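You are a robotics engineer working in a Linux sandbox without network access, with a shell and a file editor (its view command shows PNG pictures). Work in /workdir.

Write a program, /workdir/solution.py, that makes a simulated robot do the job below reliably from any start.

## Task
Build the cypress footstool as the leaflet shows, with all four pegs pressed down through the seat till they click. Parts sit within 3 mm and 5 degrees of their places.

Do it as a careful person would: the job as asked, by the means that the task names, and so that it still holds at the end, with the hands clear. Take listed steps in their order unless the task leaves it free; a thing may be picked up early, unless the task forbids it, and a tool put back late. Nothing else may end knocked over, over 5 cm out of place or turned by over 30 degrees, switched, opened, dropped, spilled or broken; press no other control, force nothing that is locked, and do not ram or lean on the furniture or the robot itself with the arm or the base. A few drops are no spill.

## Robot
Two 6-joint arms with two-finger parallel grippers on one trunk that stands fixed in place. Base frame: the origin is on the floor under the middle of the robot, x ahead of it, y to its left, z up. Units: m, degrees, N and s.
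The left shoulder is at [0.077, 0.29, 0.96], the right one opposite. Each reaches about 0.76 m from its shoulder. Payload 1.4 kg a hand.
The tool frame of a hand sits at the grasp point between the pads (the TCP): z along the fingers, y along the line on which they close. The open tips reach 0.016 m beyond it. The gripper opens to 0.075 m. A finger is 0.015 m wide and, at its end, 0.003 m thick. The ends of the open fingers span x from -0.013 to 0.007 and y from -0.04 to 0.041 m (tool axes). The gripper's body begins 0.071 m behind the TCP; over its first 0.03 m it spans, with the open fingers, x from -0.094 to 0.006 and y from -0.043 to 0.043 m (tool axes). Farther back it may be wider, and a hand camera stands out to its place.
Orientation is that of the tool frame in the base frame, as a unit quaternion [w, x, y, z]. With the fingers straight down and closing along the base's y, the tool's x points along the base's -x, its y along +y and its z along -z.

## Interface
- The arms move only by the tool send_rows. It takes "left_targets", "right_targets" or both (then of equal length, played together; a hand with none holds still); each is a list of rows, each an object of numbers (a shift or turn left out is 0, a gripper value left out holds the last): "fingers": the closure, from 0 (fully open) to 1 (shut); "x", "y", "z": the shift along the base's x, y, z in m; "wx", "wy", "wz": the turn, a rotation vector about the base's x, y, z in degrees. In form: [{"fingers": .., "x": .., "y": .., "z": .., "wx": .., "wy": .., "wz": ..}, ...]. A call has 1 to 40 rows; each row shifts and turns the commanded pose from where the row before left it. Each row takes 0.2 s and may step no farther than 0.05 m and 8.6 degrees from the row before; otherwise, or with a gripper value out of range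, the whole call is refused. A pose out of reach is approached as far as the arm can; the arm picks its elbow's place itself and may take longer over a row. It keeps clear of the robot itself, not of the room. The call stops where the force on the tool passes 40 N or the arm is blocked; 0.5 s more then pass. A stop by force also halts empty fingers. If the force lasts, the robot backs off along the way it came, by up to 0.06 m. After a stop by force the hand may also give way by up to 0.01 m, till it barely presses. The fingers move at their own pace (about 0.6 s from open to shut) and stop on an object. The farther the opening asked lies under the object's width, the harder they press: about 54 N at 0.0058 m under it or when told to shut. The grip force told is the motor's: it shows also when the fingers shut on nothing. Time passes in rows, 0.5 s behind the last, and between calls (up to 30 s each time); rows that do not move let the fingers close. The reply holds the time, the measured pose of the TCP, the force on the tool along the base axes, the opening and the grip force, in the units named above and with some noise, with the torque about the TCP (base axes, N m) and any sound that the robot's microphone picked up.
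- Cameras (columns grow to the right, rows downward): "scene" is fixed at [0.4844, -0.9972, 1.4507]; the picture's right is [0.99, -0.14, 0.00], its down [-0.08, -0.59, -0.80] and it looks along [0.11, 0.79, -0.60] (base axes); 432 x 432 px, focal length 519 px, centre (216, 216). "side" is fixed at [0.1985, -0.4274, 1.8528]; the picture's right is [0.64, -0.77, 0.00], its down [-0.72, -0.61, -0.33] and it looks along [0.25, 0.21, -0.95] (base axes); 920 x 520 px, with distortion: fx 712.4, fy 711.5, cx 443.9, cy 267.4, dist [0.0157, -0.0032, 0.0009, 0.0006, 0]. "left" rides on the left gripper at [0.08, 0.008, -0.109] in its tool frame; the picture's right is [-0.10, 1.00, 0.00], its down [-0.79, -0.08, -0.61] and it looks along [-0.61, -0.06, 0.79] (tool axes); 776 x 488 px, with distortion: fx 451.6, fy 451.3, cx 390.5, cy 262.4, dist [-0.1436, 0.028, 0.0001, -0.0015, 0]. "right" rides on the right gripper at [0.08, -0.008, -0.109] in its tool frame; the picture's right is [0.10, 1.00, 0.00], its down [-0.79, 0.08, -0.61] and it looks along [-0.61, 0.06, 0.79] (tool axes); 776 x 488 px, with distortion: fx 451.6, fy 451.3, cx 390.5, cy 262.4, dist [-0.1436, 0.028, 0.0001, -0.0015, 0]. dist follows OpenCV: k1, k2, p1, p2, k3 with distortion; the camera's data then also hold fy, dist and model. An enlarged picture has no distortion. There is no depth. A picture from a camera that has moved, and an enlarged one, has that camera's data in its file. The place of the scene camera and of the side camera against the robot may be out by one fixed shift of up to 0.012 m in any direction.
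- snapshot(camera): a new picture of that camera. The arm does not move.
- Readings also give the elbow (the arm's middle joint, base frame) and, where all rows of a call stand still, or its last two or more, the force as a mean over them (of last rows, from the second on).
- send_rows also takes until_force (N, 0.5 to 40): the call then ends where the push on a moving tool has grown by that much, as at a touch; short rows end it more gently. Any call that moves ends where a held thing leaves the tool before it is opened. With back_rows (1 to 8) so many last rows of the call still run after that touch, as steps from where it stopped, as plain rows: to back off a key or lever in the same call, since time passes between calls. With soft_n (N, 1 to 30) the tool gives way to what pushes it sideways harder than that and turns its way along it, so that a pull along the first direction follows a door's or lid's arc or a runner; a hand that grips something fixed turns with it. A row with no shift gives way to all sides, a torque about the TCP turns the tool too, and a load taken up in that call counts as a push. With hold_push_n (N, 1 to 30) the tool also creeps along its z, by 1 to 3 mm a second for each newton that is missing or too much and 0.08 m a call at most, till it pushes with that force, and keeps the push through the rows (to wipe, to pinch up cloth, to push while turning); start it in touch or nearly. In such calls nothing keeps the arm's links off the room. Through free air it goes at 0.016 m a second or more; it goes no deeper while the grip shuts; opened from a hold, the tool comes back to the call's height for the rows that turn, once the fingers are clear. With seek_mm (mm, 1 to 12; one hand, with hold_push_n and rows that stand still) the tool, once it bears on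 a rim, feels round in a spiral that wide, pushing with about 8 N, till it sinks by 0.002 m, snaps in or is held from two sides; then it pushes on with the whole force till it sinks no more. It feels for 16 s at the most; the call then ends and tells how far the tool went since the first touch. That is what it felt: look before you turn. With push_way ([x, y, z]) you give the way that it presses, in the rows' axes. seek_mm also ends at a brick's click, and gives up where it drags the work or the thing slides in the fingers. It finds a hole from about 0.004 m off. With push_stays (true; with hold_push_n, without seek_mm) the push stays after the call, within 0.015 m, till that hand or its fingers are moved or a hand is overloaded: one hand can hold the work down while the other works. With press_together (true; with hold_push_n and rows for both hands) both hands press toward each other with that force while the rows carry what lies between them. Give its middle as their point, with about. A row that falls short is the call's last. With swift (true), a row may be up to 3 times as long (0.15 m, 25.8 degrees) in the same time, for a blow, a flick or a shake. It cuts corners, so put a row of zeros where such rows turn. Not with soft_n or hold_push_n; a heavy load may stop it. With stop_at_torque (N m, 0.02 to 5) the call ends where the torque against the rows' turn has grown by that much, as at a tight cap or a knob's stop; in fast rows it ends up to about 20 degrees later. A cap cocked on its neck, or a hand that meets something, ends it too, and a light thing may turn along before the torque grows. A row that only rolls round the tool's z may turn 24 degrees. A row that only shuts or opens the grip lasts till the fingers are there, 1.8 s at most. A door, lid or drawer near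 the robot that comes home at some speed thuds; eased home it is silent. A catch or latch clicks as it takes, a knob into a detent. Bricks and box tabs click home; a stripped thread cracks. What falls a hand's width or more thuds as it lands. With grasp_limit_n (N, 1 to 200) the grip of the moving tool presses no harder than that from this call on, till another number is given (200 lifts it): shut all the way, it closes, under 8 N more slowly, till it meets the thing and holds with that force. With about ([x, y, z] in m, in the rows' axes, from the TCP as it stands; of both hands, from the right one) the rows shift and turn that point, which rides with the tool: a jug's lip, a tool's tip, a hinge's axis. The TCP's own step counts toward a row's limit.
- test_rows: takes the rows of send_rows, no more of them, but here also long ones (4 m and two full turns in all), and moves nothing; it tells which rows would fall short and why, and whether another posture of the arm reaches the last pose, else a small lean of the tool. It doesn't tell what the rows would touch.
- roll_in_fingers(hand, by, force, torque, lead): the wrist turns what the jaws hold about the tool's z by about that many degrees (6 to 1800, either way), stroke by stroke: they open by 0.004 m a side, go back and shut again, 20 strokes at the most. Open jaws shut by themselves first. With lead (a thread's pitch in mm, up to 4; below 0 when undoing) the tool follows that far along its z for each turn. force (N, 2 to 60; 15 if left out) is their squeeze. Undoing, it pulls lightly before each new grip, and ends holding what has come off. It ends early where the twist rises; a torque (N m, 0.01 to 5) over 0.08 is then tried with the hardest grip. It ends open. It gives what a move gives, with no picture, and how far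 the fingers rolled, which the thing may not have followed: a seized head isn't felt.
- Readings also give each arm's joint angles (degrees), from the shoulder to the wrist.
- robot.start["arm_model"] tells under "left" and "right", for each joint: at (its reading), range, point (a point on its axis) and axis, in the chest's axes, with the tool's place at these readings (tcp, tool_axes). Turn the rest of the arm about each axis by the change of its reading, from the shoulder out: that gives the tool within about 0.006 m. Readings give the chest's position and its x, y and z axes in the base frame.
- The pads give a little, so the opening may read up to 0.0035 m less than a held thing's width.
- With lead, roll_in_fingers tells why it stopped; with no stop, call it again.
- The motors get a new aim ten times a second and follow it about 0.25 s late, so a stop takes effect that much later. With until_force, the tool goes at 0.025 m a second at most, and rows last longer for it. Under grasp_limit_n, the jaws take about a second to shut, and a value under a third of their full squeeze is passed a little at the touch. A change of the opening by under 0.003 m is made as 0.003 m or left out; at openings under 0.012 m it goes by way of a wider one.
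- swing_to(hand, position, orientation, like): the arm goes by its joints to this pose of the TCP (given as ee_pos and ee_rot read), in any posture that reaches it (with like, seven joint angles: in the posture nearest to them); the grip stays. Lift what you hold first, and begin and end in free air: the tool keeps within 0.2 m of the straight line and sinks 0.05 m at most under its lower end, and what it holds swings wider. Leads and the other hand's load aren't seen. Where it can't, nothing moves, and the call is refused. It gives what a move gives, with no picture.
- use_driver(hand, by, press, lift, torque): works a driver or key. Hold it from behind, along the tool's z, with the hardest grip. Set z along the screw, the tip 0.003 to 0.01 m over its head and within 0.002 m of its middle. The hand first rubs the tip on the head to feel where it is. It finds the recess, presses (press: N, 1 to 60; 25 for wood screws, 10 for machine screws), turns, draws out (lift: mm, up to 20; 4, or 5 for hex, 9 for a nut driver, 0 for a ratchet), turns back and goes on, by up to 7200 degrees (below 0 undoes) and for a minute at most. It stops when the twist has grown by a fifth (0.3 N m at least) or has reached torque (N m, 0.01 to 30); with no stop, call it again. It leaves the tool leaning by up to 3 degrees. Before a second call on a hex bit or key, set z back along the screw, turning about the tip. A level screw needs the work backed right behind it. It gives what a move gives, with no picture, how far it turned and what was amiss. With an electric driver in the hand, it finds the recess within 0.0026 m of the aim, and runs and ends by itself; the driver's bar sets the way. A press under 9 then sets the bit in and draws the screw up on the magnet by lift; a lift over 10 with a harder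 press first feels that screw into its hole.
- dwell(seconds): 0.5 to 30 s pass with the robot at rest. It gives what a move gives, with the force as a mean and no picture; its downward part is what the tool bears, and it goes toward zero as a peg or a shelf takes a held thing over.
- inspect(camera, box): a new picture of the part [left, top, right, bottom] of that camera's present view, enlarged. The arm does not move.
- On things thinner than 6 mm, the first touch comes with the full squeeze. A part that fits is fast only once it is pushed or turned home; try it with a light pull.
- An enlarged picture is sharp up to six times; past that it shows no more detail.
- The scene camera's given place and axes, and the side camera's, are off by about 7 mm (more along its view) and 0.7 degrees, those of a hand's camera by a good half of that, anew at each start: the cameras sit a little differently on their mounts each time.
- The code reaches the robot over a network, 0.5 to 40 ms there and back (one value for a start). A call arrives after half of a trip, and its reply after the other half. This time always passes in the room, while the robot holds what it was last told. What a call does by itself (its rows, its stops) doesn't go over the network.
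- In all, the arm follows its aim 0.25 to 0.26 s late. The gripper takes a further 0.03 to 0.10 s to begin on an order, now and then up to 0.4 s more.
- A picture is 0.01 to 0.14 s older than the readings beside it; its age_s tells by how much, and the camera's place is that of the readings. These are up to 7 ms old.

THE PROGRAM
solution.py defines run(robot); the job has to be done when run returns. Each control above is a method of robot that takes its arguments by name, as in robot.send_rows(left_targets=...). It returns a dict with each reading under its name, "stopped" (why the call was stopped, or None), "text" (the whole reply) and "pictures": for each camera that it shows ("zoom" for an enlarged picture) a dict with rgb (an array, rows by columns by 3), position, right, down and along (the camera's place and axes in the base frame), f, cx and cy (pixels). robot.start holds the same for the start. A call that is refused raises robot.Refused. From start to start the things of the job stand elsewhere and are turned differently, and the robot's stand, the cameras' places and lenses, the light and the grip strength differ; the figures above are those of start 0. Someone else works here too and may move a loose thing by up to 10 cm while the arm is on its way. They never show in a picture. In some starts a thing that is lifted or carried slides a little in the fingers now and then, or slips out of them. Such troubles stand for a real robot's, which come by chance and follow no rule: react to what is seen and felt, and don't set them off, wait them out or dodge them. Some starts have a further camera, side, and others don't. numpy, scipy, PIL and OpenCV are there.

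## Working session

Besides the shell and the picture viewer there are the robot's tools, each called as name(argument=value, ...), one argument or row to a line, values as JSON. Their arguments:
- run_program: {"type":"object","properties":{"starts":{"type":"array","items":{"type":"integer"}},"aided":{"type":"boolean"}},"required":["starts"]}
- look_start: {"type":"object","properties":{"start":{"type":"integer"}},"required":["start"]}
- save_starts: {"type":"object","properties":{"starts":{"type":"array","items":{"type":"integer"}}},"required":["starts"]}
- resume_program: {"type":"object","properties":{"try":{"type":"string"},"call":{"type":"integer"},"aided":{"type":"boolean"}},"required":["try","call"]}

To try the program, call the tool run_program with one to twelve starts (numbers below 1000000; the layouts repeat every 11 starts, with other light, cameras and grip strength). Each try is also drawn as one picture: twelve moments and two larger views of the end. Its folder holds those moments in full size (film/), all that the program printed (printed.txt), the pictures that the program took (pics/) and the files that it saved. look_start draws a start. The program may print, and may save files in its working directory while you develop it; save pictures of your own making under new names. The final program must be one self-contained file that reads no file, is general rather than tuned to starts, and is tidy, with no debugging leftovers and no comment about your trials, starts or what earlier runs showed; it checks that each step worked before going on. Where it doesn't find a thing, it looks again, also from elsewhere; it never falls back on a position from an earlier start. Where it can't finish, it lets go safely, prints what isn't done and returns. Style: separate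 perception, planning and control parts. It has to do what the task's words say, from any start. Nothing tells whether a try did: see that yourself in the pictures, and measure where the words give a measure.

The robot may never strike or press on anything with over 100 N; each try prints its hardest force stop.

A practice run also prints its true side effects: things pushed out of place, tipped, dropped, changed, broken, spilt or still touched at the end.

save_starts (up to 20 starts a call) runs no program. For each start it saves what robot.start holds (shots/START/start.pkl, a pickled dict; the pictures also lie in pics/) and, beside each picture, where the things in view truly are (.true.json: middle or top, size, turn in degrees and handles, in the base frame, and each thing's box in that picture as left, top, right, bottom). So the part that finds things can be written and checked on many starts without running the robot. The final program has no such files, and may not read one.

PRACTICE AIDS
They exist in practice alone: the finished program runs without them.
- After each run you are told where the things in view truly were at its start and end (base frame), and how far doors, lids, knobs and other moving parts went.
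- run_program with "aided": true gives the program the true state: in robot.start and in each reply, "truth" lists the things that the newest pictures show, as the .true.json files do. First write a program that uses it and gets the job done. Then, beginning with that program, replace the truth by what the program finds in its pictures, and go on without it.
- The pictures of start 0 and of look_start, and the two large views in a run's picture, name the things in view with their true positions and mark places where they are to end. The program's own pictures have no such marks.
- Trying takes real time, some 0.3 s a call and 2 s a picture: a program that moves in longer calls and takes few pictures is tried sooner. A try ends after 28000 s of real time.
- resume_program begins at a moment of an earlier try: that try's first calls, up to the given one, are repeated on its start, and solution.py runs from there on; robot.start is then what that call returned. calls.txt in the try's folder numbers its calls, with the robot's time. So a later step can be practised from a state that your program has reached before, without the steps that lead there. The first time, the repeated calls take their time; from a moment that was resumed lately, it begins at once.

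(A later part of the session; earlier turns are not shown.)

```bash
cd /workdir && cat src/c_arm.py src/e_find.py
```

```text
# ======================================================================================
# The robot. Joint angles: swing, shoulder, elbow, wrist pitch, wrist yaw, roll; all zero
# with the upper arm upright and forearm and tool pointing ahead.
# ======================================================================================

SIDES = {"left": 1, "right": -1}
SWING_AXIS, SHOULDER_OUT, SHOULDER_HIGH = (0.06, 0.3), 0.02, 0.96
UPPER_ARM, FOREARM, WRIST = 0.264, (0.245, 0.06), 0.074
FLANGE = pose(turn(Y, 90), (0.1663, 0, -0.044))
JOINT_LOW = np.array([-130, -80, -60, -88, -88, -118])
JOINT_HIGH = np.array([130, 110, 85, 88, 88, 118])
JOINT_AXES = (2, 1, 1, 1, 2, 0)
JOINT_STIFFNESS = np.array([400, 360, 400, 23, 25, 38])  # N m per radian
FULL_OPENING, FINGER_REACH = 0.075, 0.016
HAND_CAMERA, CAMERA_LEAN = (0.08, 0, -0.109), 37.6
HAND_BALLS = np.array([(0.09, 0, -0.111, 0.026), (-0.04, 0, -0.061, 0.08), (-0.019, 0, -0.016, 0.058), (-0.044, 0, -0.166, 0.05)])


def turns(axis, radians):
    """Poses that turn about x, y or z (0, 1, 2), for an array of angles."""
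    result = np.zeros(np.shape(radians) + (4, 4))
    a, b = (axis + 1) % 3, (axis + 2) % 3
    result[..., axis, axis] = result[..., 3, 3] = 1
    result[..., a, a] = result[..., b, b] = np.cos(radians)
    result[..., b, a] = np.sin(radians)
    result[..., a, b] = -np.sin(radians)
    return result


def link_poses(hand, joints):
    """The poses of the six links and of the tool."""
    offsets = [(SWING_AXIS[0], SIDES[hand] * SWING_AXIS[1], SHOULDER_HIGH), (SHOULDER_OUT, 0, 0), (0, 0, UPPER_ARM),
               (FOREARM[0], 0, FOREARM[1]), (WRIST, 0, 0), (0, 0, 0)]
    links = [np.eye(4)]
    for k, offset in enumerate(offsets):
        links.append(links[-1] @ shift(*offset) @ turns(JOINT_AXES[k], np.radians(joints[..., k])))
    return links[1:] + [links[-1] @ FLANGE]


def tool_pose(hand, joints):
    return link_poses(hand, joints)[-1]


def solve_joints(hand, tools):
    """The joint angles for tool poses; NaN where they are too far off."""
    wrist = tools[..., :3, :] @ inverse(FLANGE)[:, 3]
    x, y, z = np.moveaxis(wrist - [SWING_AXIS[0], SIDES[hand] * SWING_AXIS[1], SHOULDER_HIGH], -1, 0)
    swing = np.arctan2(y, x)
    cosine, sine = np.cos(swing)[..., None], np.sin(swing)[..., None]
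    outward = cosine * tools[..., 0, :3] + sine * tools[..., 1, :3]
    sideways = cosine * tools[..., 1, :3] - sine * tools[..., 0, :3]
    yaw, pitch = np.arcsin(sideways[..., 2].clip(-1, 1)), np.arctan2(-tools[..., 2, 2], outward[..., 2])
    over = np.sin(pitch)[..., None] * outward + np.cos(pitch)[..., None] * tools[..., 2, :3]
    roll = np.arctan2(over[..., 1], -over[..., 0])
    out, up = np.hypot(x, y) - SHOULDER_OUT - WRIST * np.cos(pitch), z + WRIST * np.sin(pitch)
    forearm = math.hypot(*FOREARM)
    stretch = (out ** 2 + up ** 2 - UPPER_ARM ** 2 - forearm ** 2) / (2 * UPPER_ARM * forearm)
    bend = np.arccos(np.where(np.abs(stretch) <= 1, stretch, np.nan))
    shoulder = np.arctan2(out, up) - np.arctan2(forearm * np.sin(bend), UPPER_ARM + forearm * np.cos(bend))
    elbow = bend - math.atan2(*FOREARM)
    return np.degrees(np.stack([swing, shoulder, elbow, pitch - shoulder - elbow, yaw, roll], -1))


def joint_room(joints):
    """Degrees left to the nearest end of a joint's range."""
    return np.nan_to_num(np.minimum(joints - JOINT_LOW, JOINT_HIGH - joints).min(-1), nan=-90)


def body_gap(hand, tools):
    """How far hands are from the bar under the shoulders, the arms' feet and the other upper arm, which the robot keeps them off."""
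    x, y, z = np.moveaxis(spread_over(tools, HAND_BALLS[:, :3]), -1, 0)
    bar = np.hypot(np.maximum(x - 0.16, 0), np.maximum(z - 0.842, 0))
    foot = np.hypot(np.maximum(np.hypot(x - 0.05, np.abs(y) - SWING_AXIS[1]) - 0.065, 0), np.maximum(z - 0.995, 0))
    other_arm = np.hypot(x - SWING_AXIS[0], y + SIDES[hand] * SWING_AXIS[1]) - 0.12
    return (np.min([bar, foot, other_arm], 0) - HAND_BALLS[:, 3]).min(-1)


def joint_slopes(hand, joints):
    """How the tool shifts and turns per radian of each joint."""
    *links, tool = link_poses(hand, joints)
    axes = np.array([link[:3, k] for link, k in zip(links, JOINT_AXES)])
    return np.hstack([np.cross(axes, [tool[:3, 3] - link[:3, 3] for link in links]), axes]).T


def joint_give(hand, joints, point, force):
    """The degrees by which the joints must be sent further for a point of the tool to push with a force."""
    lever_arm = tool_pose(hand, joints)[:3, :3] @ point
    return np.degrees(joint_slopes(hand, joints).T @ np.r_[force, np.cross(lever_arm, force)] / JOINT_STIFFNESS)


def pointing(facing, lean=0.0, roll=0.0):
    """A tool rotation: fingers down, camera looking along the heading, fingers leaning that way and to its left."""
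    return turn(Z, facing) @ turn(X, roll) @ turn(Y, -lean) @ np.diag([-1.0, 1, -1])


def lump(low_end, high_end):
    """Eight corners from two rectangles (x from, x to, y from, y to, z)."""
    return np.array([[[(end[i], end[j], end[4]) for j in (2, 3)] for i in (0, 1)] for end in (low_end, high_end)], float)


def box_lump(low, high):
    return lump(*[(low[0], high[0], low[1], high[1], z) for z in (low[2], high[2])])


def lump_points(lumps, spacing):
    """Points spread over the skin of some lumps."""
    points = []
    for corners in lumps:
        shares = [np.linspace(0, 1, int(np.linalg.norm(np.diff(corners, axis=k), axis=-1).max() / spacing) + 2) for k in range(3)]
        a, b, c = (grid.ravel() for grid in np.meshgrid(*shares))
        skin = (a % 1 == 0) | (b % 1 == 0) | (c % 1 == 0)
        points.append(np.einsum("in,jn,kn,ijkd->nd", [1 - a, a], [1 - b, b], [1 - c, c], corners)[skin])
    points = np.vstack(points)
    _, kept = np.unique(np.rint(points / spacing), axis=0, return_index=True)
    return np.vstack([points[kept], np.reshape(lumps, (-1, 3))])


def finger_lumps(opening):
    cuts = [(-0.008, 0.007, 0.003, FINGER_REACH), (-0.029, 0.008, 0.0065, -0.012), (-0.058, 0.008, 0.02, -0.045)]
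    ends = [(back, front, opening / 2 - 0.0005, opening / 2 + thick, z) for back, front, thick, z in cuts]
    return [lump(a, b) * [1, side, 1] for a, b in zip(ends, ends[1:]) for side in (-1, 1)]


def palm_lumps(opening):
    """The fingers' roots and slides, and the gripper's body."""
    inner, outer = opening / 2, opening / 2 + 0.023
    root = lump((-0.058, 0.008, inner, outer, -0.045), (-0.096, 0.008, inner, outer, -0.055))
    wide = max(outer, 0.043)
    return [root, root * [1, -1, 1], box_lump((-0.096, -wide, -0.09), (0.008, wide, -0.062))]


MOTOR_LUMPS = [box_lump((-0.074, -0.03, -0.2), (-0.014, 0.03, -0.09))]
CAMERA_LUMPS = [box_lump((-0.014, -0.012, -0.13), (0.08, 0.012, -0.118)), box_lump((0.078, -0.02, -0.14), (0.108, 0.02, -0.107))]
ARM_LUMPS = {1: box_lump((-0.04, -0.05, 0), (0.04, 0.05, 0.3)), 2: box_lump((-0.03, -0.04, 0.01), (0.28, 0.04, 0.1)),
             3: box_lump((-0.03, -0.04, -0.035), (0.105, 0.04, 0.095))}


class Fingers(Shape):
    """The dark outline that a hand's camera sees of its own open fingers."""

    # Each edge: start, end (y counted from the finger's inner face), samples, and the way out of the finger.
    EDGES = [((8.1, 22.0, -51.3), (7.5, 6.4, -12.3), 12, (0, 10, 0)), ((7.5, 6.4, -12.3), (7.1, 2.1, 13.9), 9, (0, 10, 0)),
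             ((4.1, -0.7, 15.3), (-6.9, -0.6, 14.7), 5, (0, 0, 10)), ((-6.8, -1.2, 12.1), (-38.9, 0.6, -24.9), 14, (-10, 0, 8))]

    def __init__(self, opening):
        super().__init__(np.zeros((1, 2, 3)))
        rows = []
        for start, end, count, out in self.EDGES:
            way = np.subtract(end, start)
            rows += [np.array([start + share * way + Y * opening * 500, way, out]) / 1000 * [1, side, 1]
                     for share in np.linspace(0.1, 0.9, count) for side in (-1, 1)]
        self.rows = np.array(rows)

    def outline(self, eye):
        return self.rows[:, 0], unit(self.rows[:, 1]), self.rows[:, 2]


class Arm:
    """One arm's readings, with a running estimate (a Kalman filter) of how far they lie from the truth.

    The errors are a lasting and a passing offset of each joint, in radians, and a shift of the whole arm.
    """

    SPREADS = np.r_[np.radians([2.5] * 6 + [0.5] * 6), 0.008, 0.008, 0.003]
    PASSING = slice(6, 12)
    MEMORY = 80.0  # degrees of joint travel over which the passing offsets are renewed

    def __init__(self, hand, reply):
        self.hand = hand
        self.errors, self.covariance = np.zeros(15), np.diag(self.SPREADS ** 2)
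        self.tool = Frame(np.eye(4))
        self.joints = None
        self.load = self.in_hand = self.grip = self.origin = None  # what it holds, how, and where that was taken from
        self.failures = []  # joint readings at which a move has failed
        self.read(reply)

    def read(self, reply):
        rotation = Rotation.from_quat(np.roll(reply[self.hand + "_ee_rot"], -1)).as_matrix()
        self.reading = pose(rotation, reply[self.hand + "_ee_pos"])
        self.opening, self.force = reply[self.hand + "_width"], np.array(reply[self.hand + "_contact_force"])
        joints = solve_joints(self.hand, self.reading)
        if np.isnan(joints).any():
            angles, side = np.delete(reply[self.hand + "_joint angles"], 2), SIDES[self.hand]
            joints = (angles - [0, 0, 90, 0, 90, 0]) * [-side, 1, 1, 1, side, -side]
        if self.joints is not None:
            self.forget(np.abs(joints - self.joints).sum())
        self.joints = joints
        self._place()

    def forget(self, travel):
        kept = np.ones(15)
        kept[self.PASSING] = math.exp(-travel / self.MEMORY)
        self.errors = self.errors * kept
        self.covariance = self.covariance * np.outer(kept, kept) + np.diag(self.SPREADS ** 2 * (1 - kept ** 2))

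    @property
    def offsets(self):
        return np.degrees(self.errors[:6] + self.errors[self.PASSING])

    def links(self, joints=None):
        """The true poses of the links and the tool at these joint readings."""
        joints = self.joints if joints is None else joints
        return [shift(*self.errors[12:]) @ link for link in link_poses(self.hand, joints + self.offsets)]

    def solve(self, tools):
        """The joint readings at which the tool truly has these poses."""
        moved = np.array(tools)
        moved[..., :3, 3] -= self.errors[12:]
        return solve_joints(self.hand, moved) - self.offsets

    def room(self, joints):
        """Degrees left to the end of a joint's range, or millimetres to the robot's body if these are fewer."""
        rows = np.reshape(joints, (-1, 6))
        room = joint_room(rows)
        near = room > -10
        room[near] = np.minimum(room[near], 1000 * body_gap(self.hand, tool_pose(self.hand, rows[near])))
        return room.reshape(np.shape(joints)[:-1])

    def failures_near(self, joints):
        return sum((np.abs(joints - failure).max(-1) < 6 for failure in self.failures), np.zeros(np.shape(joints)[:-1]))

    def _slopes(self, joints=None):
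        slopes = joint_slopes(self.hand, (self.joints if joints is None else joints) + self.offsets)
        return np.hstack([slopes, slopes, np.eye(6)[:, :3]])

    def tool_doubt(self):
        """The covariance of the tool's shift and turn along the base axes."""
        slopes = self._slopes()
        return slopes @ self.covariance @ slopes.T + np.diag([2e-4] * 3 + [1e-3] * 3) ** 2

    def height_doubt(self, joints):
        """The spread of the tool's true height at other joint readings."""
        slopes = self._slopes(joints)[2]
        return math.sqrt(slopes[:6] @ self.covariance[:6, :6] @ slopes[:6] + (slopes ** 2 * self.SPREADS ** 2)[self.PASSING].sum())

    def learn(self, seen, doubt):
        """Takes in a pose of the tool, with its covariance, that a fit found from this estimate."""
        before = self.tool_doubt()
        gain = self.covariance @ self._slopes().T @ np.linalg.inv(before)
        for _ in range(3):
            step, spin = difference(self.links()[-1], seen)
            self.errors = self.errors + gain @ np.r_[step, np.radians(spin)]
        self.covariance = self.covariance - gain @ (before - doubt) @ gain.T
        self._place()

    def _place(self):
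        self.tool.pose = self.links()[-1]
        if self.load is not None:
            self.load.pose = self.tool.pose @ self.in_hand


# ======================================================================================
# Perception, second part: searching whole pictures.
# ======================================================================================

SEARCH_LOW, SEARCH_HIGH = np.array([0.2, -0.66]), np.array([0.86, 0.66])


class LevelMap:
    """A view laid onto a level plane; rows run along x and columns along y."""

    def __init__(self, view, height, cell=0.002):
        self.cell = cell
        x, y = np.meshgrid(*[np.arange(low, high, cell) for low, high in zip(SEARCH_LOW, SEARCH_HIGH)], indexing="ij")
        self.pixels, depths = view.project(np.stack([x, y, np.full_like(x, height)], -1))
        self.shown = view.shows(self.pixels.reshape(-1, 2)).reshape(x.shape) & (depths > 0.02)
        self.blur = max(0.3, 0.4 * cell * view.f / np.median(depths[self.shown])) if self.shown.any() else 1.0

    def read(self, image):
        return sample(cv2.GaussianBlur(image, (0, 0), self.blur), self.pixels)

    def places(self, cells):
        return SEARCH_LOW + np.asarray(cells) * self.cell


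def top_face_guesses(view, shape, rest, count):
    """Likely poses of a part that rests on the table in a given way, from the outline of its bright upper face."""
    points, faces, across = carry(rest, shape.points), shape.normals @ rest[:3, :3].T, shape.across @ rest[:3, :3].T
    height = points[:, 2].max()
    edge, face = np.nonzero((faces[..., 2] > 0.99) & (points[:, 2:] > height - 0.001))
    points, inward = points[edge, :2], unit(across[edge, face, :2])
    level = LevelMap(view, TABLE + height, 0.003)
    brightness = np.log(level.read(view.grey) + 25)
    slope = cv2.Sobel(brightness, cv2.CV_32F, 0, 1) / 8 + 1j * cv2.Sobel(brightness, cv2.CV_32F, 1, 0) / 8
    slope *= level.shown / np.maximum(np.abs(slope), 0.07)
    slope = cv2.GaussianBlur(slope.real.copy(), (0, 0), 1.0) + 1j * cv2.GaussianBlur(slope.imag.copy(), (0, 0), 1.0)
    size = [fft.next_fast_len(count + int(shape.radius / level.cell)) for count in slope.shape]
    spectrum = fft.fft2(slope.astype(np.complex64), size)
    best, best_yaw = np.full(slope.shape, -1.0), np.zeros(slope.shape)
    for yaw in range(0, 180 if abs(rest[2, 2]) > 0.9 else 360, 3):
        matrix = turn(Z, yaw)[:2, :2]
        stencil = np.zeros(size, np.complex64)
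        np.add.at(stencil, tuple(np.rint(points @ matrix.T / level.cell).astype(int).T), inward @ matrix.T @ [1, 1j] / len(points))
        score = fft.ifft2(spectrum * fft.fft2(stencil).conj()).real[:slope.shape[0], :slope.shape[1]]
        best_yaw[score > best] = yaw
        best = np.maximum(best, score)
    peaks = np.argwhere((best == cv2.dilate(best, np.ones((9, 9)))) & (best > 0.12))
    peaks = sorted(peaks, key=lambda cell: -best[tuple(cell)])[:count]
    return [upright(*level.places(cell), TABLE, best_yaw[tuple(cell)]) @ rest for cell in peaks]


def peg_guesses(view, floor):
    """Poses of the red patches that are about the size of a lying peg."""
    level = LevelMap(view, floor + PEG_THICK / 2, 0.0012)
    red = level.read(view.red)
    around = cv2.medianBlur(cv2.resize(red, None, fx=0.25, fy=0.25).clip(0, 255).astype(np.uint8), 21)
    excess = (red - cv2.resize(around, red.shape[::-1])) * level.shown
    count, labels, stats, _ = cv2.connectedComponentsWithStats((excess > 32).astype(np.uint8))
    guesses = []
    for label in range(1, count):
        left, top, wide, high, area = stats[label]
        if not 0.00015 < area * level.cell ** 2 < 0.003:
            continue
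        window = np.s_[top:top + high, left:left + wide]
        patch = excess[window] * (labels[window] == label)
        strength = np.percentile(patch[patch > 0], 80)
        places = level.places(np.argwhere(patch > 0.55 * strength) + [top, left])
        spreads, axes = np.linalg.eigh(np.cov(places.T))
        thick, long = np.sqrt(12 * spreads.clip(0))
        if strength > 48 and 0.006 < thick < 0.028 and 0.018 < long < 0.058:
            guesses.append(lying_peg(*places.mean(0), heading(axes[:, 1]), floor))
    return guesses


@dataclass
class Table:
    """The part of the table top that is known to be there."""

    low: np.ndarray
    high: np.ndarray

    def holds(self, points, margin):
        return ((points[..., :2] > self.low + margin) & (points[..., :2] < self.high - margin)).all((-1, -2))


def find_table(views, bodies):
    """The table reaches as far as things stand on it, and toward the robot up to the first long step in colour."""
    corners = np.vstack([body.corners for body in bodies])[:, :2]
    low, high = corners.min(0), corners.max(0)
    steps = []
    for view in views:
        level = LevelMap(view, TABLE)
        first, last = np.rint((np.array([low[1], high[1]]) - SEARCH_LOW[1]) / level.cell).astype(int).clip(0)
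        colours, shown = np.log(level.read(view.rgb.astype(np.float32)) + 15)[:, first:last], level.shown[:, first:last]
        tints = np.dstack([colours.mean(2), 2 * (colours[..., 0] - colours[..., 2])])
        change = np.linalg.norm(tints[6:] - tints[:-6], axis=2)
        steps.append(np.where(shown[6:] & shown[:-6], change > 0.14, np.nan))
    steps = np.hstack(steps)
    seen = np.isfinite(steps).sum(1)
    is_edge = (np.nansum(steps, 1) > 0.55 * seen) | (seen < 60)
    places = level.places(np.arange(len(steps))[:, None] + 3)[:, 0]
    low[0] = min(low[0], max(places[is_edge & (places < low[0] + 0.004)], default=low[0]))
    return Table(low, high)


def find_leaflet(views, table):
    """A body that fills the room of the white card at the back of the table; None if no card shows."""
    votes = []
    for view in views:
        level = LevelMap(view, TABLE, 0.005)
        red, _, blue = cv2.split(level.read(view.rgb.astype(np.float32)))
        places = level.places(np.moveaxis(np.indices(red.shape), 0, -1))
        bare = level.shown & table.holds(places[:, :, None], 0)
        if bare.sum() > 1000:
            white = (blue > 1.9 * np.median(blue[bare])) & (blue / (red + 1) > 1.35 * np.median(blue[bare] / (red[bare] + 1)))
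            white = cv2.morphologyEx((white & level.shown).astype(np.uint8), cv2.MORPH_CLOSE, np.ones((11, 11)))
            votes.append(np.where(level.shown, 2.0 * white - 1, 0))
    card = (sum(votes) > 0) & (places[..., 0] > table.high[0] - 0.12) & (places[..., 1] < table.high[1])
    count, labels, stats, _ = cv2.connectedComponentsWithStats(cv2.morphologyEx(card.astype(np.uint8), cv2.MORPH_OPEN, np.ones((3, 9))))
    if count < 2 or stats[1:, cv2.CC_STAT_AREA].max() < 300:
        return None
    points = places[labels == 1 + stats[1:, cv2.CC_STAT_AREA].argmax()]
    yaw = max(range(-30, 31, 2), key=lambda yaw: ((along := points @ turn(Z, yaw)[:2, 0]) < along.min() + 0.02).sum())
    local = points @ turn(Z, yaw)[:2, :2]
    front = local[:, 0].min() - 0.004
    sides = local[local[:, 0] < front + 0.04, 1]
    boxes = [[(front + 0.035 * k, sides.min() - 0.01, 0), (front + 0.25, sides.max() + 0.01, 0.06 * (k + 1))] for k in range(4)]
    return Body(Leaflet(boxes), upright(0, 0, TABLE, yaw))
```

```bash
cd /workdir && cat src/f_world.py
```

```text
# ======================================================================================
# Perception, third part: keeping track of where everything is.
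# ======================================================================================

KIT = {SEAT: 1, LEG: 2, BLOCK: 1, RAIL: 1, PEG: 4}
FALLEN = {LEG: [pose(turn(Y, 90)), pose(turn(X, 90))], RAIL: [pose(turn(X, 90))]}
FRESH, RELEASED, SURVEYED, SETTLED = 0.008, 0.003, 0.0015, 0.0004  # how far off a body's place may be
SEEN = 0.55  # the support from which a body counts as seen


class Camera:
    """A camera that rides on an arm, or stands fixed if arm is None."""

    def __init__(self, name, picture, arm=None):
        self.name, self.arm = name, arm
        self.size = np.array(picture["rgb"].shape[1::-1])
        self.f, self.centre = picture["f"], np.array([picture["cx"], picture["cy"]])
        self.bulge = picture["dist"][:2] if picture.get("dist") is not None else (0, 0)
        if arm is None:
            self.frame, self.mount, self.doubt = Frame(camera_pose(picture)), np.eye(4), spread(0.008, 0.6)
        else:
            self.frame, self.mount = arm.tool, inverse(arm.reading) @ camera_pose(picture)

    @property
    def pose(self):
        return self.frame.pose @ self.mount

    def calibrate(self, pictures):
        """Finds where a hand's camera truly sits, from its view of the open fingers."""
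        mount, fingers = Frame(self.mount), Body(Fingers(self.arm.opening), np.eye(4))
        views = [View(picture, mount) for picture in pictures]
        fit = Fit(views, [Tie(mount, self.mount, spread(0.003, 0.3))])
        for view in views:
            fit.align(view, [fingers])
        if fit.support()[0] > SEEN:
            self.mount = mount.pose

    def box_around(self, points):
        """The part of the picture that holds these points; None if most of them lie outside it."""
        local = carry(inverse(self.pose), points)
        flat = local[:, :2] / np.maximum(local[:, 2:], 1e-3)
        square = np.minimum((flat ** 2).sum(1, keepdims=True), 2)
        pixels = flat * (1 + self.bulge[0] * square + self.bulge[1] * square ** 2) * self.f + self.centre
        if ((pixels > 0) & (pixels < self.size)).all(1).mean() < 0.5:
            return None
        low, high = pixels.min(0).clip(0), np.minimum(pixels.max(0), self.size)
        half = self.size / 2 * np.clip(((high - low + 12) / self.size).max(), 1 / 6, 1)
        middle = ((low + high) / 2).clip(half, self.size - half)
        return np.rint(np.r_[middle - half, middle + half]).astype(int).tolist()

    def blank(self, box):
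        """An empty picture with about the geometry that this part of the view will have, once enlarged."""
        scale = self.size[0] / (box[2] - box[0])
        cx, cy = (self.centre - box[:2]) * scale
        return {"rgb": np.zeros((*self.size[::-1], 3), np.uint8), "f": self.f * scale, "cx": cx, "cy": cy}


class Eyes:
    """Takes pictures, and fits the bodies, the tools and the cameras to them."""

    def __init__(self, robot, arms):
        self.robot, self.arms = robot, arms
        pictures = robot.start["pictures"]
        self.fixed = [Camera(name, pictures[name]) for name in ("side", "scene") if name in pictures]
        self.on_hand = {arm: Camera(arm.hand, pictures[arm.hand], arm) for arm in arms}
        self.kit, self.bodies, self.doubts = dict(KIT), [], {}
        self.table = self.leaflet = None

    def all(self, shape):
        return [body for body in self.bodies if body.shape is shape]

    def solids(self):
        return self.bodies + [self.leaflet] * (self.leaflet is not None)

    def add(self, body, metres):
        self.bodies.append(body)
        self.doubts[body] = metres

    def retire(self, body):
        """Stops looking for a body, which has become a part of another."""
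        self.bodies.remove(body)
        self.kit[body.shape] -= 1

    def unsure(self, body, metres):
        self.doubts[body] = max(self.doubts[body], metres)

    def picture(self, camera):
        return self.robot.snapshot(camera=camera.name)["pictures"][camera.name]

    def view(self, camera, picture=None):
        view = View(picture or self.picture(camera), camera.frame, camera.mount)
        view.camera = camera
        for arm in self.arms:
            *links, tool = arm.links()
            lumps = finger_lumps(arm.opening) + palm_lumps(arm.opening)
            view.palms.append(carry(tool, (-0.045, 0, -0.06)))
            margin = 0.0015
            if arm is not camera.arm:
                margin += 2 * math.sqrt(np.trace(arm.tool_doubt()[:3, :3]) / 3)
                lumps += MOTOR_LUMPS + CAMERA_LUMPS
                for link, corners in ARM_LUMPS.items():
                    view.cover(carry(links[link], corners.reshape(-1, 3)), 0.014)
            for corners in lumps:
                view.cover(carry(tool, corners.reshape(-1, 3)), min(margin, 0.012))
        return view

    def close_views(self, arm, bodies, points, count):
        """Enlarged views of some points, from the cameras off this arm that show the most of these bodies."""
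        options = []
        for camera in [*self.on_hand.values(), *self.fixed]:
            if camera.arm is not arm and (box := camera.box_around(points)):
                trial = self.view(camera, camera.blank(box))
                fewest = min(len(s.points) if (s := sight(trial, body, self.solids())) else 0 for body in bodies)
                sharpness = min(trial.f / norm(camera.pose[:3, 3] - points.mean(0)), 3000)
                options += [(math.sqrt(fewest) * sharpness, camera, box)] * (fewest > 0)
        return [self.view(camera, self.robot.inspect(camera=camera.name, box=box)["pictures"]["zoom"])
                for _, camera, box in sorted(options, key=lambda option: -option[0])[:count]]

    def _body_tie(self, body):
        metres = self.doubts[body]
        for arm in self.arms:
            if arm.load is body:
                return Tie(body, arm.in_hand, spread((metres, 0.0003, metres), (0.7, 1000 * metres, 0.7), arm.tool.pose), arm.tool)
        degrees = metres * 50 / body.shape.radius
        if body.floor is None:
            return Tie(body, body.pose, spread(metres, degrees))
        tilt = 0.3 if body.shape is PEG else 0.05
        return Tie(body, levelled(body.shape, body.pose, body.floor), spread((metres, metres, 0.0001), (tilt, tilt, degrees)))

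    def track(self, views, focus=()):
        """Fits all that these views show; gives, for each such body, its support and the number of samples behind it."""
        loads = [arm.load for arm in self.arms if arm.load is not None]
        arms = [arm for arm in self.arms if arm.load is not None or any(view.camera.arm is arm for view in views)]
        cameras = [camera for camera in self.fixed if any(view.camera is camera for view in views)]
        bodies = [body for body in self.bodies if body in loads or any(sight(view, body) for view in views)]
        before = {body: body.pose for body in bodies}
        ties = [Tie(arm.tool, arm.tool.pose, arm.tool_doubt()) for arm in arms] + [self._body_tie(body) for body in bodies]
        ties += [Tie(camera.frame, camera.frame.pose, camera.doubt + (not loads) * spread(0.0003, 0.02)) for camera in cameras]
        fit = Fit(views, ties, self.solids())
        tallies = {body: np.zeros(2) for body in bodies}
        for view in views:
            for body, (share, expected) in self._align(fit, view, bodies, loads, focus).items():
                tallies[body] += (share * expected, expected)
        for arm in arms:
            if arm.load is not None:
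                arm.in_hand = inverse(arm.tool.pose) @ arm.load.pose
            arm.learn(arm.tool.pose, fit.doubt(arm.tool))
        for camera in cameras:
            camera.doubt = fit.doubt(camera.frame)
        for body in set(bodies) - set(loads):
            if fit.chosen(None, [body]):
                self.doubts[body] = np.clip(0.5 * self.doubts[body], SETTLED, SURVEYED)
            else:
                body.pose = before[body]
        return {body: (hits / expected, expected) for body, (hits, expected) in tallies.items() if expected > 0}

    def find_again(self, views, focus):
        """Tracks, and once more over a wider range for those of the focus that fit badly; gives the ones that still do."""
        for _ in range(2):
            supports = self.track(views, focus)
            unseen = [body for body in focus if supports.get(body, (1, 0))[0] < SEEN]
            if not unseen:
                break
            for body in unseen:
                self.unsure(body, FRESH)
        return unseen

    @staticmethod
    def _align(fit, view, bodies, loads, focus):
        """Lays the bodies on one view, and keeps in the fit those that it bears out."""
        resting = [body for body in bodies if body not in loads]
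        own_load = view.camera.arm is not None and view.camera.arm.load is not None
        supports = {}
        for group in (loads, resting) if own_load else (resting, loads):
            if not group:
                continue
            fit.align(view, group)
            for body in group:
                if body in focus and len(group) > 1 and fit.support([view], [body])[0] < 0.7:
                    fit.align(view, [body])
                share, expected = fit.support([view], [body])
                ends_share, ends_expected = fit.support([view], [body], ends_only=True)
                supports[body] = min(share, ends_share + 0.15 + 1 / max(ends_expected, 1)), expected
            poor = [body for body in group if supports[body][0] < 0.45 and fit.chosen([view], [body])]
            if poor:
                fit.drop([view], poor)
                fit.step()
                fit.step()
        return supports

    def misplaced(self, views, trusted=()):
        """The bodies that are not where the views should show them."""
        loose = [body for body in self.bodies if body not in trusted]
        supports = self.track(views, loose) if self.bodies else {}
        return [body for body in loose if body in supports and supports[body][0] < 0.45 and supports[body][1] > 8]

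    def missing(self):
        return [shape for shape, count in self.kit.items() for _ in range(count - len(self.all(shape)))]

    def take_stock(self, views, trusted=()):
        """Checks the known bodies against some views, and searches these for the others."""
        self._weed(views, trusted)
        boards = [shape for shape in self.kit if shape is not PEG]
        for shapes, fallen in ((boards, False), ([PEG], False), (boards + [PEG], False), (FALLEN, True)):
            count = len(self.bodies)
            for k, view in enumerate(views):
                wanted = [shape for shape in shapes if shape in self.missing()]
                untried = self.table is None and PEG not in shapes
                if wanted and self.bodies and untried:
                    self.track([view])
                for shape in wanted:
                    self._adopt(self._guesses(shape, view, fallen), view, views[:k + 1] if untried else views)
            if len(self.bodies) > count:
                self._weed(views, trusted)
        if self.table is None and self.bodies:
            self.track(views)
            self.table = find_table(views, self.bodies)
            self.leaflet = find_leaflet(views, self.table)

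    def _weed(self, views, trusted):
        for body in self.misplaced(views, trusted):
            self.bodies.remove(body)

    def _guesses(self, shape, view, fallen):
        """Bodies of one shape that a view may show."""
        if shape is not PEG:
            rests = [shift(z=-TABLE) @ levelled(shape, rest) for rest in (FALLEN[shape] if fallen else [np.eye(4)])]
            return [Body(shape, guess) for rest in rests for guess in top_face_guesses(view, shape, rest, self.kit[shape] + 2)]
        guesses = [Body(PEG, guess) for guess in peg_guesses(view, TABLE)]
        for top in self.all(SEAT) + self.all(STOOL):
            floor = top.corners[:, 2].max()
            guesses += [Body(PEG, guess, floor) for guess in peg_guesses(view, floor)
                        if (np.abs(carry(inverse(top.pose), guess[:3, 3])[:2]) < top.shape.high[:2]).all()]
        return guesses + [Body(PEG, standing_peg(stool.pose @ hole, PEG_LOOSE), None) for stool in self.all(STOOL) for hole in HOLE_PLACES]

    def _adopt(self, guesses, view, witnesses):
        """Takes on those guesses that the witnesses bear out, as far as bodies are missing."""
        found = []
        for body in guesses:
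            if not self._is_taken(body):
                slack = (0.004, 0.5) if len(witnesses) == 1 or body.floor is None else (0.001, 0.2)
                sideways = 0.001 if body.floor is None else 0.005
                doubt = spread((sideways, sideways, slack[0]), (slack[1], slack[1], 0.3 / body.shape.radius))
                fit = Fit(witnesses, [Tie(body, body.pose, doubt)], self.solids())
                share, expected = fit.refine([view], [body], (4, 3)).refine(witnesses, [body], (4, 2.5)).support()
                found.append(((share - 0.5) * math.sqrt(expected), body))
        for score, body in sorted(found, key=lambda entry: -entry[0]):
            if score > (0.4 if body.shape is PEG else 0.8) and body.shape in self.missing() and not self._is_taken(body):
                self.add(body, SURVEYED if body.floor is None else FRESH)

    def _is_taken(self, body):
        """Whether a body would stand partly inside one that is known."""
        inner = body.shape.middle + (body.shape.corners - body.shape.middle) * np.linspace(0, 0.7, 5)[:, None, None]
        points = carry(body.pose, inner.reshape(-1, 3))
        for other in self.all(PEG) if body.floor is None else self.solids():
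            local = carry(inverse(other.pose), points)[:, None]
            boxes = other.shape.boxes if body.shape is PEG else np.array([(other.shape.low, other.shape.high)])
            if ((local > boxes[:, 0]) & (local < boxes[:, 1])).all(2).any():
                return True
        return False
```

```bash
cd /workdir && cat src/g1_space.py
```

```text
# ======================================================================================
# Planning, first part: room to move, ways through it, and grips.
# ======================================================================================

AMPLE = 0.03  # clearances are not told apart beyond this
RIGHTING = 4.0  # the cost of the grips that serve to stand a fallen board up
LEAST_ROOM, EASY_ROOM = 4.0, 16.0  # degrees to the end of a joint's range


def clearances(points, obstacles):
    """How far each point is from the nearest of some (shape, pose) pairs, up to twice what is ample."""
    columns = np.ascontiguousarray(points.reshape(-1, 3).T)
    squares = np.full(columns.shape[1], (2 * AMPLE) ** 2)
    if len(obstacles) and len(squares):
        corners = spread_over(np.array([where for _, where in obstacles]), np.array([shape.corners for shape, _ in obstacles]))
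        lows, highs = corners.min(1) - 2 * AMPLE, corners.max(1) + 2 * AMPLE
        for k in np.flatnonzero(((lows < columns.max(1)) & (highs > columns.min(1))).all(1)):
            shape, where = obstacles[k]
            near = np.flatnonzero(((columns > lows[k, :, None]) & (columns < highs[k, :, None])).all(0))
            local = where[:3, :3].T @ (columns[:, near] - where[:3, 3:])
            outside = np.maximum(np.maximum(shape.boxes[:, 0, :, None] - local, local - shape.boxes[:, 1, :, None]), 0)
            squares[near] = np.minimum(squares[near], (outside ** 2).sum(1).min(0))
    return np.sqrt(squares).reshape(points.shape[:-1])


@cache
def hand_skin(opening):
    """Points on a hand, in the tool frame, and the room that each needs."""
    groups = [(lump_points(finger_lumps(opening), 0.011), 0.003), (lump_points(palm_lumps(opening), 0.02), 0.007),
              (lump_points(CAMERA_LUMPS + MOTOR_LUMPS, 0.026), 0.008)]
    return np.vstack([points for points, _ in groups]), np.concatenate([np.full(len(points), room) for points, room in groups])


@cache
def outer_skin(shape):
    return lump_points([box_lump(shape.low, shape.high)], 0.014)


HAND_CORNERS = np.array([(x, side * y, z) for x, y, z in ((0.108, 0.02, -0.107), (0.008, 0.04, -0.058), (-0.096, 0.04, -0.058))
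                         for side in (-1, 1)])
ARM_SKINS = {link: lump_points([ARM_LUMPS[link]], 0.05) for link in (2, 3)}
HAND_BLOCK = Shape([[(-0.096, -0.06, -0.2), (0.01, 0.06, FINGER_REACH)], [(0.0, -0.02, -0.14), (0.108, 0.02, -0.107)]])
ARM_BLOCKS = {link: Shape([[corners[0, 0, 0], corners[1, 1, 1]]]) for link, corners in ARM_LUMPS.items()}


def arm_obstacles(arm, joints=None):
    links = arm.links(joints)
    return [(HAND_BLOCK, links[-1])] + [(block, links[link]) for link, block in ARM_BLOCKS.items()]


def link_clearances(links, obstacles):
    """The clearance of the forearm and the wrist, for each of some postures."""
    points = np.concatenate([spread_over(links[link], skin) for link, skin in ARM_SKINS.items()], -2)
    return clearances(points, obstacles).min(-1) - 0.01


def arm_clearance(arm, tools, opening, obstacles):
    """The least clearance of an arm with its tool at these poses. The fingers may touch the table."""
    skin, room = hand_skin(opening)
    points = spread_over(np.asarray(tools), skin)
    above = np.where(room > 0.005, points[..., 2] - TABLE - room, np.where(points[..., 2] < TABLE - 0.001, -1, AMPLE))
    least = min(np.minimum(clearances(points, obstacles) - room, above).min(), AMPLE)
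    return least if least < 0 else min(least, link_clearances(arm.links(arm.solve(tools)), obstacles).min())


def reach_costs(arm, tools):
    """Nothing for poses that the arm reaches with ease, infinite for those that it does not reach."""
    joints = arm.solve(tools)
    room = arm.room(joints)
    return np.where(room < LEAST_ROOM, np.inf, 0.5 * np.clip(1 - room / EASY_ROOM, 0, 1) + 0.3 * arm.failures_near(joints) ** 2)


class WayFinder:
    """Finds ways through the joints' space on which an arm keeps clear, and its load stays low over the bare table."""

    def __init__(self, arm, goal, obstacles, table, opening):
        self.arm, self.obstacles, self.table = arm, obstacles, table
        self.skin, self.room = hand_skin(round(opening, 3))
        self.probes = np.vstack([HAND_CORNERS, Z * FINGER_REACH])
        if arm.load is not None:
            load = carry(arm.in_hand, outer_skin(arm.load.shape))
            self.probes = np.vstack([self.probes, load[-8:], load[:-8:len(load) // 10]])
            self.skin, self.room = np.vstack([self.skin, load]), np.r_[self.room, np.full(len(load), 0.002)]
        self.ends = np.array([arm.joints, goal])
        self.end_tools = arm.links(self.ends)[-1]
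        self.end_gaps = self._clearance(self.ends)

    def search(self):
        """The corners of the way, as joint readings; None if there is none."""
        if self.arm.load is None and self._passable(*self.ends, 0.025):
            return self.ends[1:]
        corners = self._corners()
        for wanted in (0.025, 0.014, 0.006):
            stops = np.vstack([self.ends, corners[self._is_clear(corners, wanted)][:90]])
            costs, passed = self._costs(stops), set()
            for _ in range(700):
                lengths, before = dijkstra(costs, indices=1, return_predecessors=True)
                if np.isinf(lengths[0]):
                    break
                way = [0]
                while way[-1] != 1:
                    way.append(before[way[-1]])
                for first, second in zip(way, way[1:]):
                    if (first, second) not in passed and not self._passable(stops[first], stops[second], wanted):
                        costs[first, second] = costs[second, first] = np.inf
                        break
                    passed.add((first, second))
                else:
                    return stops[way[1:]]
        return None

    def _corners(self):
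        """Joint readings over both ends, and scattered between them."""
        chance, count = np.random.default_rng(len(self.arm.failures)), 300
        over = [raised(tool, height) for height in (0.015, 0.035, 0.07, 0.12, 0.17) for tool in self.end_tools]
        shares = chance.uniform(-0.1, 1.1, (count, 1))
        joints = self.ends[0] + shares.clip(0, 1) * (self.ends[1] - self.ends[0])
        if self.arm.load is None or self.arm.load.shape is PEG:
            joints[:, 3:] += chance.normal(size=(count, 3)) * [12, 5, 15]
        tools = self.arm.links(joints)[-1]
        first, last = self.end_tools[:, :3, 3]
        tools[:, :2, 3] = (first + shares * (last - first))[:, :2] + chance.normal(size=(count, 2)) * chance.uniform(0.01, 0.11, (count, 1))
        tools[:, 2, 3] = np.interp(chance.uniform(size=count) ** 1.5, (0, 1), (min(first[2], last[2]), max(first[2], last[2], 0.95) + 0.1))
        return self.arm.solve(np.vstack([over, tools[np.abs(tools[:, 1, 3]) < 0.58]]))

    def _costs(self, stops):
        """What each straight stretch costs: its length, weighed by the harm that a slip would do on it and by its risk of being blocked."""
        first, second = np.triu_indices(len(stops), 1)
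        shares = np.array([0.1, 0.3, 0.5, 0.7, 0.9])[:, None, None]
        tools = self.arm.links(stops[first] + shares * (stops[second] - stops[first]))[-1]
        probes = spread_over(tools, self.probes)
        weights = 1 + 30 * (np.minimum(clearances(probes, self.obstacles), probes[..., 2] - TABLE) < 0.012).any((0, 2))
        if self.arm.load is not None:
            weights = weights * self._harm(spread_over(tools @ self.arm.in_hand, self.arm.load.shape.corners)).mean(0)
        costs = np.zeros((len(stops), len(stops)))
        costs[first, second] = weights * np.linalg.norm((stops[first] - stops[second]) * [1, 1, 1, 0.6, 0.6, 0.4], axis=1) + 6
        return costs + costs.T

    def _harm(self, corners):
        """How bad it would be if a load with these corners fell: the worse the higher, near the table's edge, and over other parts."""
        harm = ((corners[..., 2].min(-1) - TABLE) / 0.05).clip(0.5, None)
        harm += 4 * sum(~self.table.holds(corners, margin) for margin in (-0.01, 0.015, 0.04))
        points = np.concatenate([corners[..., ::3, :], corners.mean(-2, keepdims=True)], -2)
        points[..., 2] = TABLE + 0.01
        shadows = [(shape, pose(where[:3, :3], (*where[:2, 3], TABLE))) for shape, where in self.obstacles if isinstance(shape, Board)]
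        return harm + 3 * (clearances(points, shadows).min(-1) < 0.005)

    def _clearance(self, joints):
        links = self.arm.links(joints)
        points = spread_over(links[-1], self.skin)
        gaps = (np.minimum(clearances(points, self.obstacles), points[..., 2] - TABLE) - self.room).min(-1)
        return np.minimum(gaps, link_clearances(links, self.obstacles))

    def _is_clear(self, joints, wanted):
        """Near the ends, no more clearance is asked for than these have."""
        clear = self.arm.room(joints) >= min(1.0, *self.arm.room(self.ends) - 1)
        if clear.any():
            places = self.arm.links(joints[clear])[-1][:, None, :3, 3]
            allowed = (self.end_gaps - 0.002 + 6 * wanted * np.linalg.norm(places - self.end_tools[:, :3, 3], axis=2)).min(1)
            clear[clear] = self._clearance(joints[clear]) >= np.minimum(allowed, wanted)
        return clear

    def _passable(self, first, second, wanted):
        joints = np.linspace(first, second, int(np.abs(second - first).max() / 2) + 3)
        return all(self._is_clear(joints[2::5], wanted)) and all(self._is_clear(joints, wanted))


def camera_aimed(place, target, above_axis=8.0):
    """The tool pose at a place from which its camera has a target a little above the picture's middle."""
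    facing = heading(np.subtract(target, place))
    tool = pose(pointing(facing), place)
    for _ in range(3):
        tool = pose(pointing(facing, angle_between(target - carry(tool, HAND_CAMERA), -Z) + above_axis - CAMERA_LEAN), place)
    return tool


def arm_points(arm, joints):
    """The middle of the forearm, the wrist and the TCP."""
    links = arm.links(joints)
    return np.stack([links[2] @ shift(0.12), links[3], links[-1]], -3)[..., :3, 3]


def choose_lookout(arm, target, sight_lines, busy=()):
    """Joint readings at which an idle arm looks at a target, and leaves these lines of sight and these places free."""
    side = SIDES[arm.hand]
    places = [(x, side * y, z) for x, y in ((0.23, 0.3), (0.25, 0.38), (0.27, 0.47), (0.21, 0.46), (0.18, 0.51)) for z in (1.0, 1.06, 1.12)]
    aimed = [camera_aimed(place, target) for place in places]
    tools = aimed + [pose(turn(Z, side * 20) @ tool[:3, :3], tool[:3, 3]) for tool in aimed] + [pose(pointing(0), place) for place in places]
    lines = np.array([np.linspace(*line, 40) for line in sight_lines])
    options = []
    for joints, askance in zip(arm.solve(tools), np.repeat((0.0, 0.1, 0.6), len(places))):
        if arm.room(joints) >= LEAST_ROOM:
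            blocked = (clearances(lines, arm_obstacles(arm, joints)).min(1) < 0.015).mean()
            gaps = np.linalg.norm(arm_points(arm, joints)[:, None] - np.reshape(busy, (-1, 3)), axis=2).min(1, initial=1.0)
            options.append((blocked + 6 * (0.3 - gaps).clip(0).sum() + askance + np.abs(joints - arm.joints).sum() / 1500, joints))
    return min(options, key=lambda option: option[0])[1]


def choose_viewpoint(arm, target, obstacles, low=False):
    """Joint readings at which a hand's camera looks closely at a spot on the table; None if there are none."""
    outward = heading(target - [SWING_AXIS[0], SIDES[arm.hand] * SWING_AXIS[1], 0])
    stands = itertools.product((0.06, 0.09), (0.14, 0.18)) if low else itertools.product((0.2, 0.24, 0.16), (0.06, 0.12, 0.18))
    for (height, away), aside in itertools.product(stands, (0, 25, -25, 50, -50, 75, -75)):
        tool = camera_aimed(target + Z * height - away * turn(Z, outward + aside)[:, 0], target)
        if arm.room(arm.solve(tool)) >= LEAST_ROOM and arm_clearance(arm, [tool], FULL_OPENING, obstacles) > 0.02:
            return arm.solve(tool)
    return None


def choose_retreat(arm, obstacles):
    """The pose to which a hand can go straight that leaves the table the farthest below it."""
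    tool, options = arm.tool.pose, []
    inward = unit(np.array([SWING_AXIS[0], SIDES[arm.hand] * SWING_AXIS[1], tool[2, 3]]) - tool[:3, 3])
    least = min(arm_clearance(arm, [tool], round(arm.opening, 3), obstacles), 0.008) - 0.002
    for way, length in itertools.product((Z, Z + 0.5 * inward, Z - tool[:3, 2], Z - 0.5 * inward), (0.16, 0.12, 0.08, 0.04)):
        tools = np.array([shift(*way / way[2] * length * share) @ tool for share in np.linspace(0.1, 1, 10)])
        if tools[-1, 2, 3] < 1.0 and arm.room(arm.solve(tools)).min() > 0:
            if arm_clearance(arm, tools, round(arm.opening, 3), obstacles) >= least:
                options.append((length - 0.01 * norm(way[:2]), tools[-1]))
    return max(options, key=lambda option: option[0], default=(0, tool))[1]


def choose_vantage(arm, body, grip, obstacles):
    """A pose from which to see a peg from above before taking it at a slant; None if the grip needs none or has none."""
    hover = grip.hover(body.pose)
    if body.shape is PEG and hover[2, 0] < -0.4:
        for degrees, height in itertools.product((30, 20, 10), (0.03, 0.015, 0.05)):
            tool = shift(*body.middle + Z * height) @ pose(turn(hover[:3, 1], degrees)) @ shift(*-body.middle) @ hover
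            if arm.room(arm.solve(tool)) >= LEAST_ROOM and arm_clearance(arm, [tool], grip.opening, obstacles) > 0.012:
                return tool
    return None


@dataclass
class Grip:
    tool: np.ndarray  # in the part's frame
    width: float
    opening: float
    back_off: float  # along the fingers, till they are well clear of the part
    cost: float

    def hover(self, where):
        return where @ self.tool @ shift(z=-self.back_off)


def pinches(shape, tip, up, closing, width, opening, depth, leans, cost=0.0):
    """Grips from above with the fingers' lowest corner at tip, this deep under the part's top, camera on either side."""
    grips = []
    for side, lean in itertools.product((1, -1), leans):
        rotation = np.c_[np.cross(side * closing, -up), side * closing, -up] @ turn(Y, -lean)
        place = tip + up * 0.007 * abs(math.sin(math.radians(lean))) - rotation[:, 2] * FINGER_REACH
        awkward = max(lean - 15, -lean, 0) / 70
        grip = Grip(pose(rotation, place), width, opening, (depth + 0.022) / math.cos(math.radians(lean)), cost + awkward)
        skin, room = hand_skin(opening)
        if (clearances(carry(grip.tool, skin), [(shape, np.eye(4))]) >= room).all():
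            grips.append(grip)
    return grips


def make_grips():
    leans = (-12, 0, 12, 22, 32, 40)
    leg = pinches(LEG, Z * (LEG_HIGH - 0.046), Z, X, LEG_THICK, 0.055, 0.046, leans)
    for y in (-0.04, 0.04):
        leg += pinches(LEG, Y * y + Z * (LEG_HIGH - 0.034), Z, X, LEG_THICK, 0.055, 0.034, leans, 0.35)
    for side in (-1, 1):
        horn, width = Y * side * (LEG_WIDE + LEG_NOTCH) / 4 + Z * LEG_HIGH, (LEG_WIDE - LEG_NOTCH) / 2
        for up in (X, -X):
            leg += pinches(LEG, horn - Z * 0.012 - up * 0.008, up, Y, width, 0.07, 0.019, (0, 15, 28), RIGHTING)
            slanted = pinches(LEG, horn - Z * 0.02 - up * 0.008, up, Y, width, 0.07, 0.019, (45,), RIGHTING)
            leg += [grip for grip in slanted if grip.tool[2, 2] < 0]
    leg += [grip for up in (Y, -Y) for grip in pinches(LEG, up * 0.02 + Z * 0.08, up, X, LEG_THICK, 0.055, 0.05, (0, 45), RIGHTING)]
    rail = [grip for up in (Y, -Y) for grip in pinches(RAIL, Z * RAIL_HIGH / 2 - up * 0.007, up, Z, RAIL_HIGH, 0.062, 0.016,
                                                       (0, 15, 28, 45), RIGHTING)]
    for x in (0, -0.025, 0.025, -0.05, 0.05):
        rail += pinches(RAIL, X * x + Z * (RAIL_HIGH - 0.026), Z, Y, RAIL_THICK, 0.05, 0.026, leans, 6 * abs(x))
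    seat = []
    for x in (0, -0.012, 0.012, -0.024, 0.024):
        seat += pinches(SEAT, X * x + Z * 0.004, Z, Y, 2 * SLOT_INNER, 0.055, 0.018, leans, 10 * abs(x))
    bottom = X * (PEG_THICK / 2 - 0.0003)
    peg = []
    for opening, cost in ((0.032, 0.0), (0.022, 0.2)):
        peg += pinches(PEG, bottom, -X, Y, PEG_THICK, opening, PEG_THICK, (0, 15, 28), cost)
        for end in (-1, 1):
            slanted = pinches(PEG, bottom + Z * end * 0.008, -X, Y, PEG_THICK, opening, PEG_THICK, (45,), cost - 0.4)
            peg += [grip for grip in slanted if grip.tool[2, 2] * end < 0]
    peg += pinches(PEG, bottom, -X, Z, PEG_LONG, 0.058, PEG_THICK, (0, 15, 28, 38), 0.4)
    stool = [Grip(SEAT_PLACE @ grip.tool, grip.width, grip.opening, grip.back_off, grip.cost) for grip in seat[:len(seat) // 5]]
    return {LEG: leg, RAIL: rail, SEAT: seat, PEG: peg, STOOL: stool}


GRIPS = make_grips()
```

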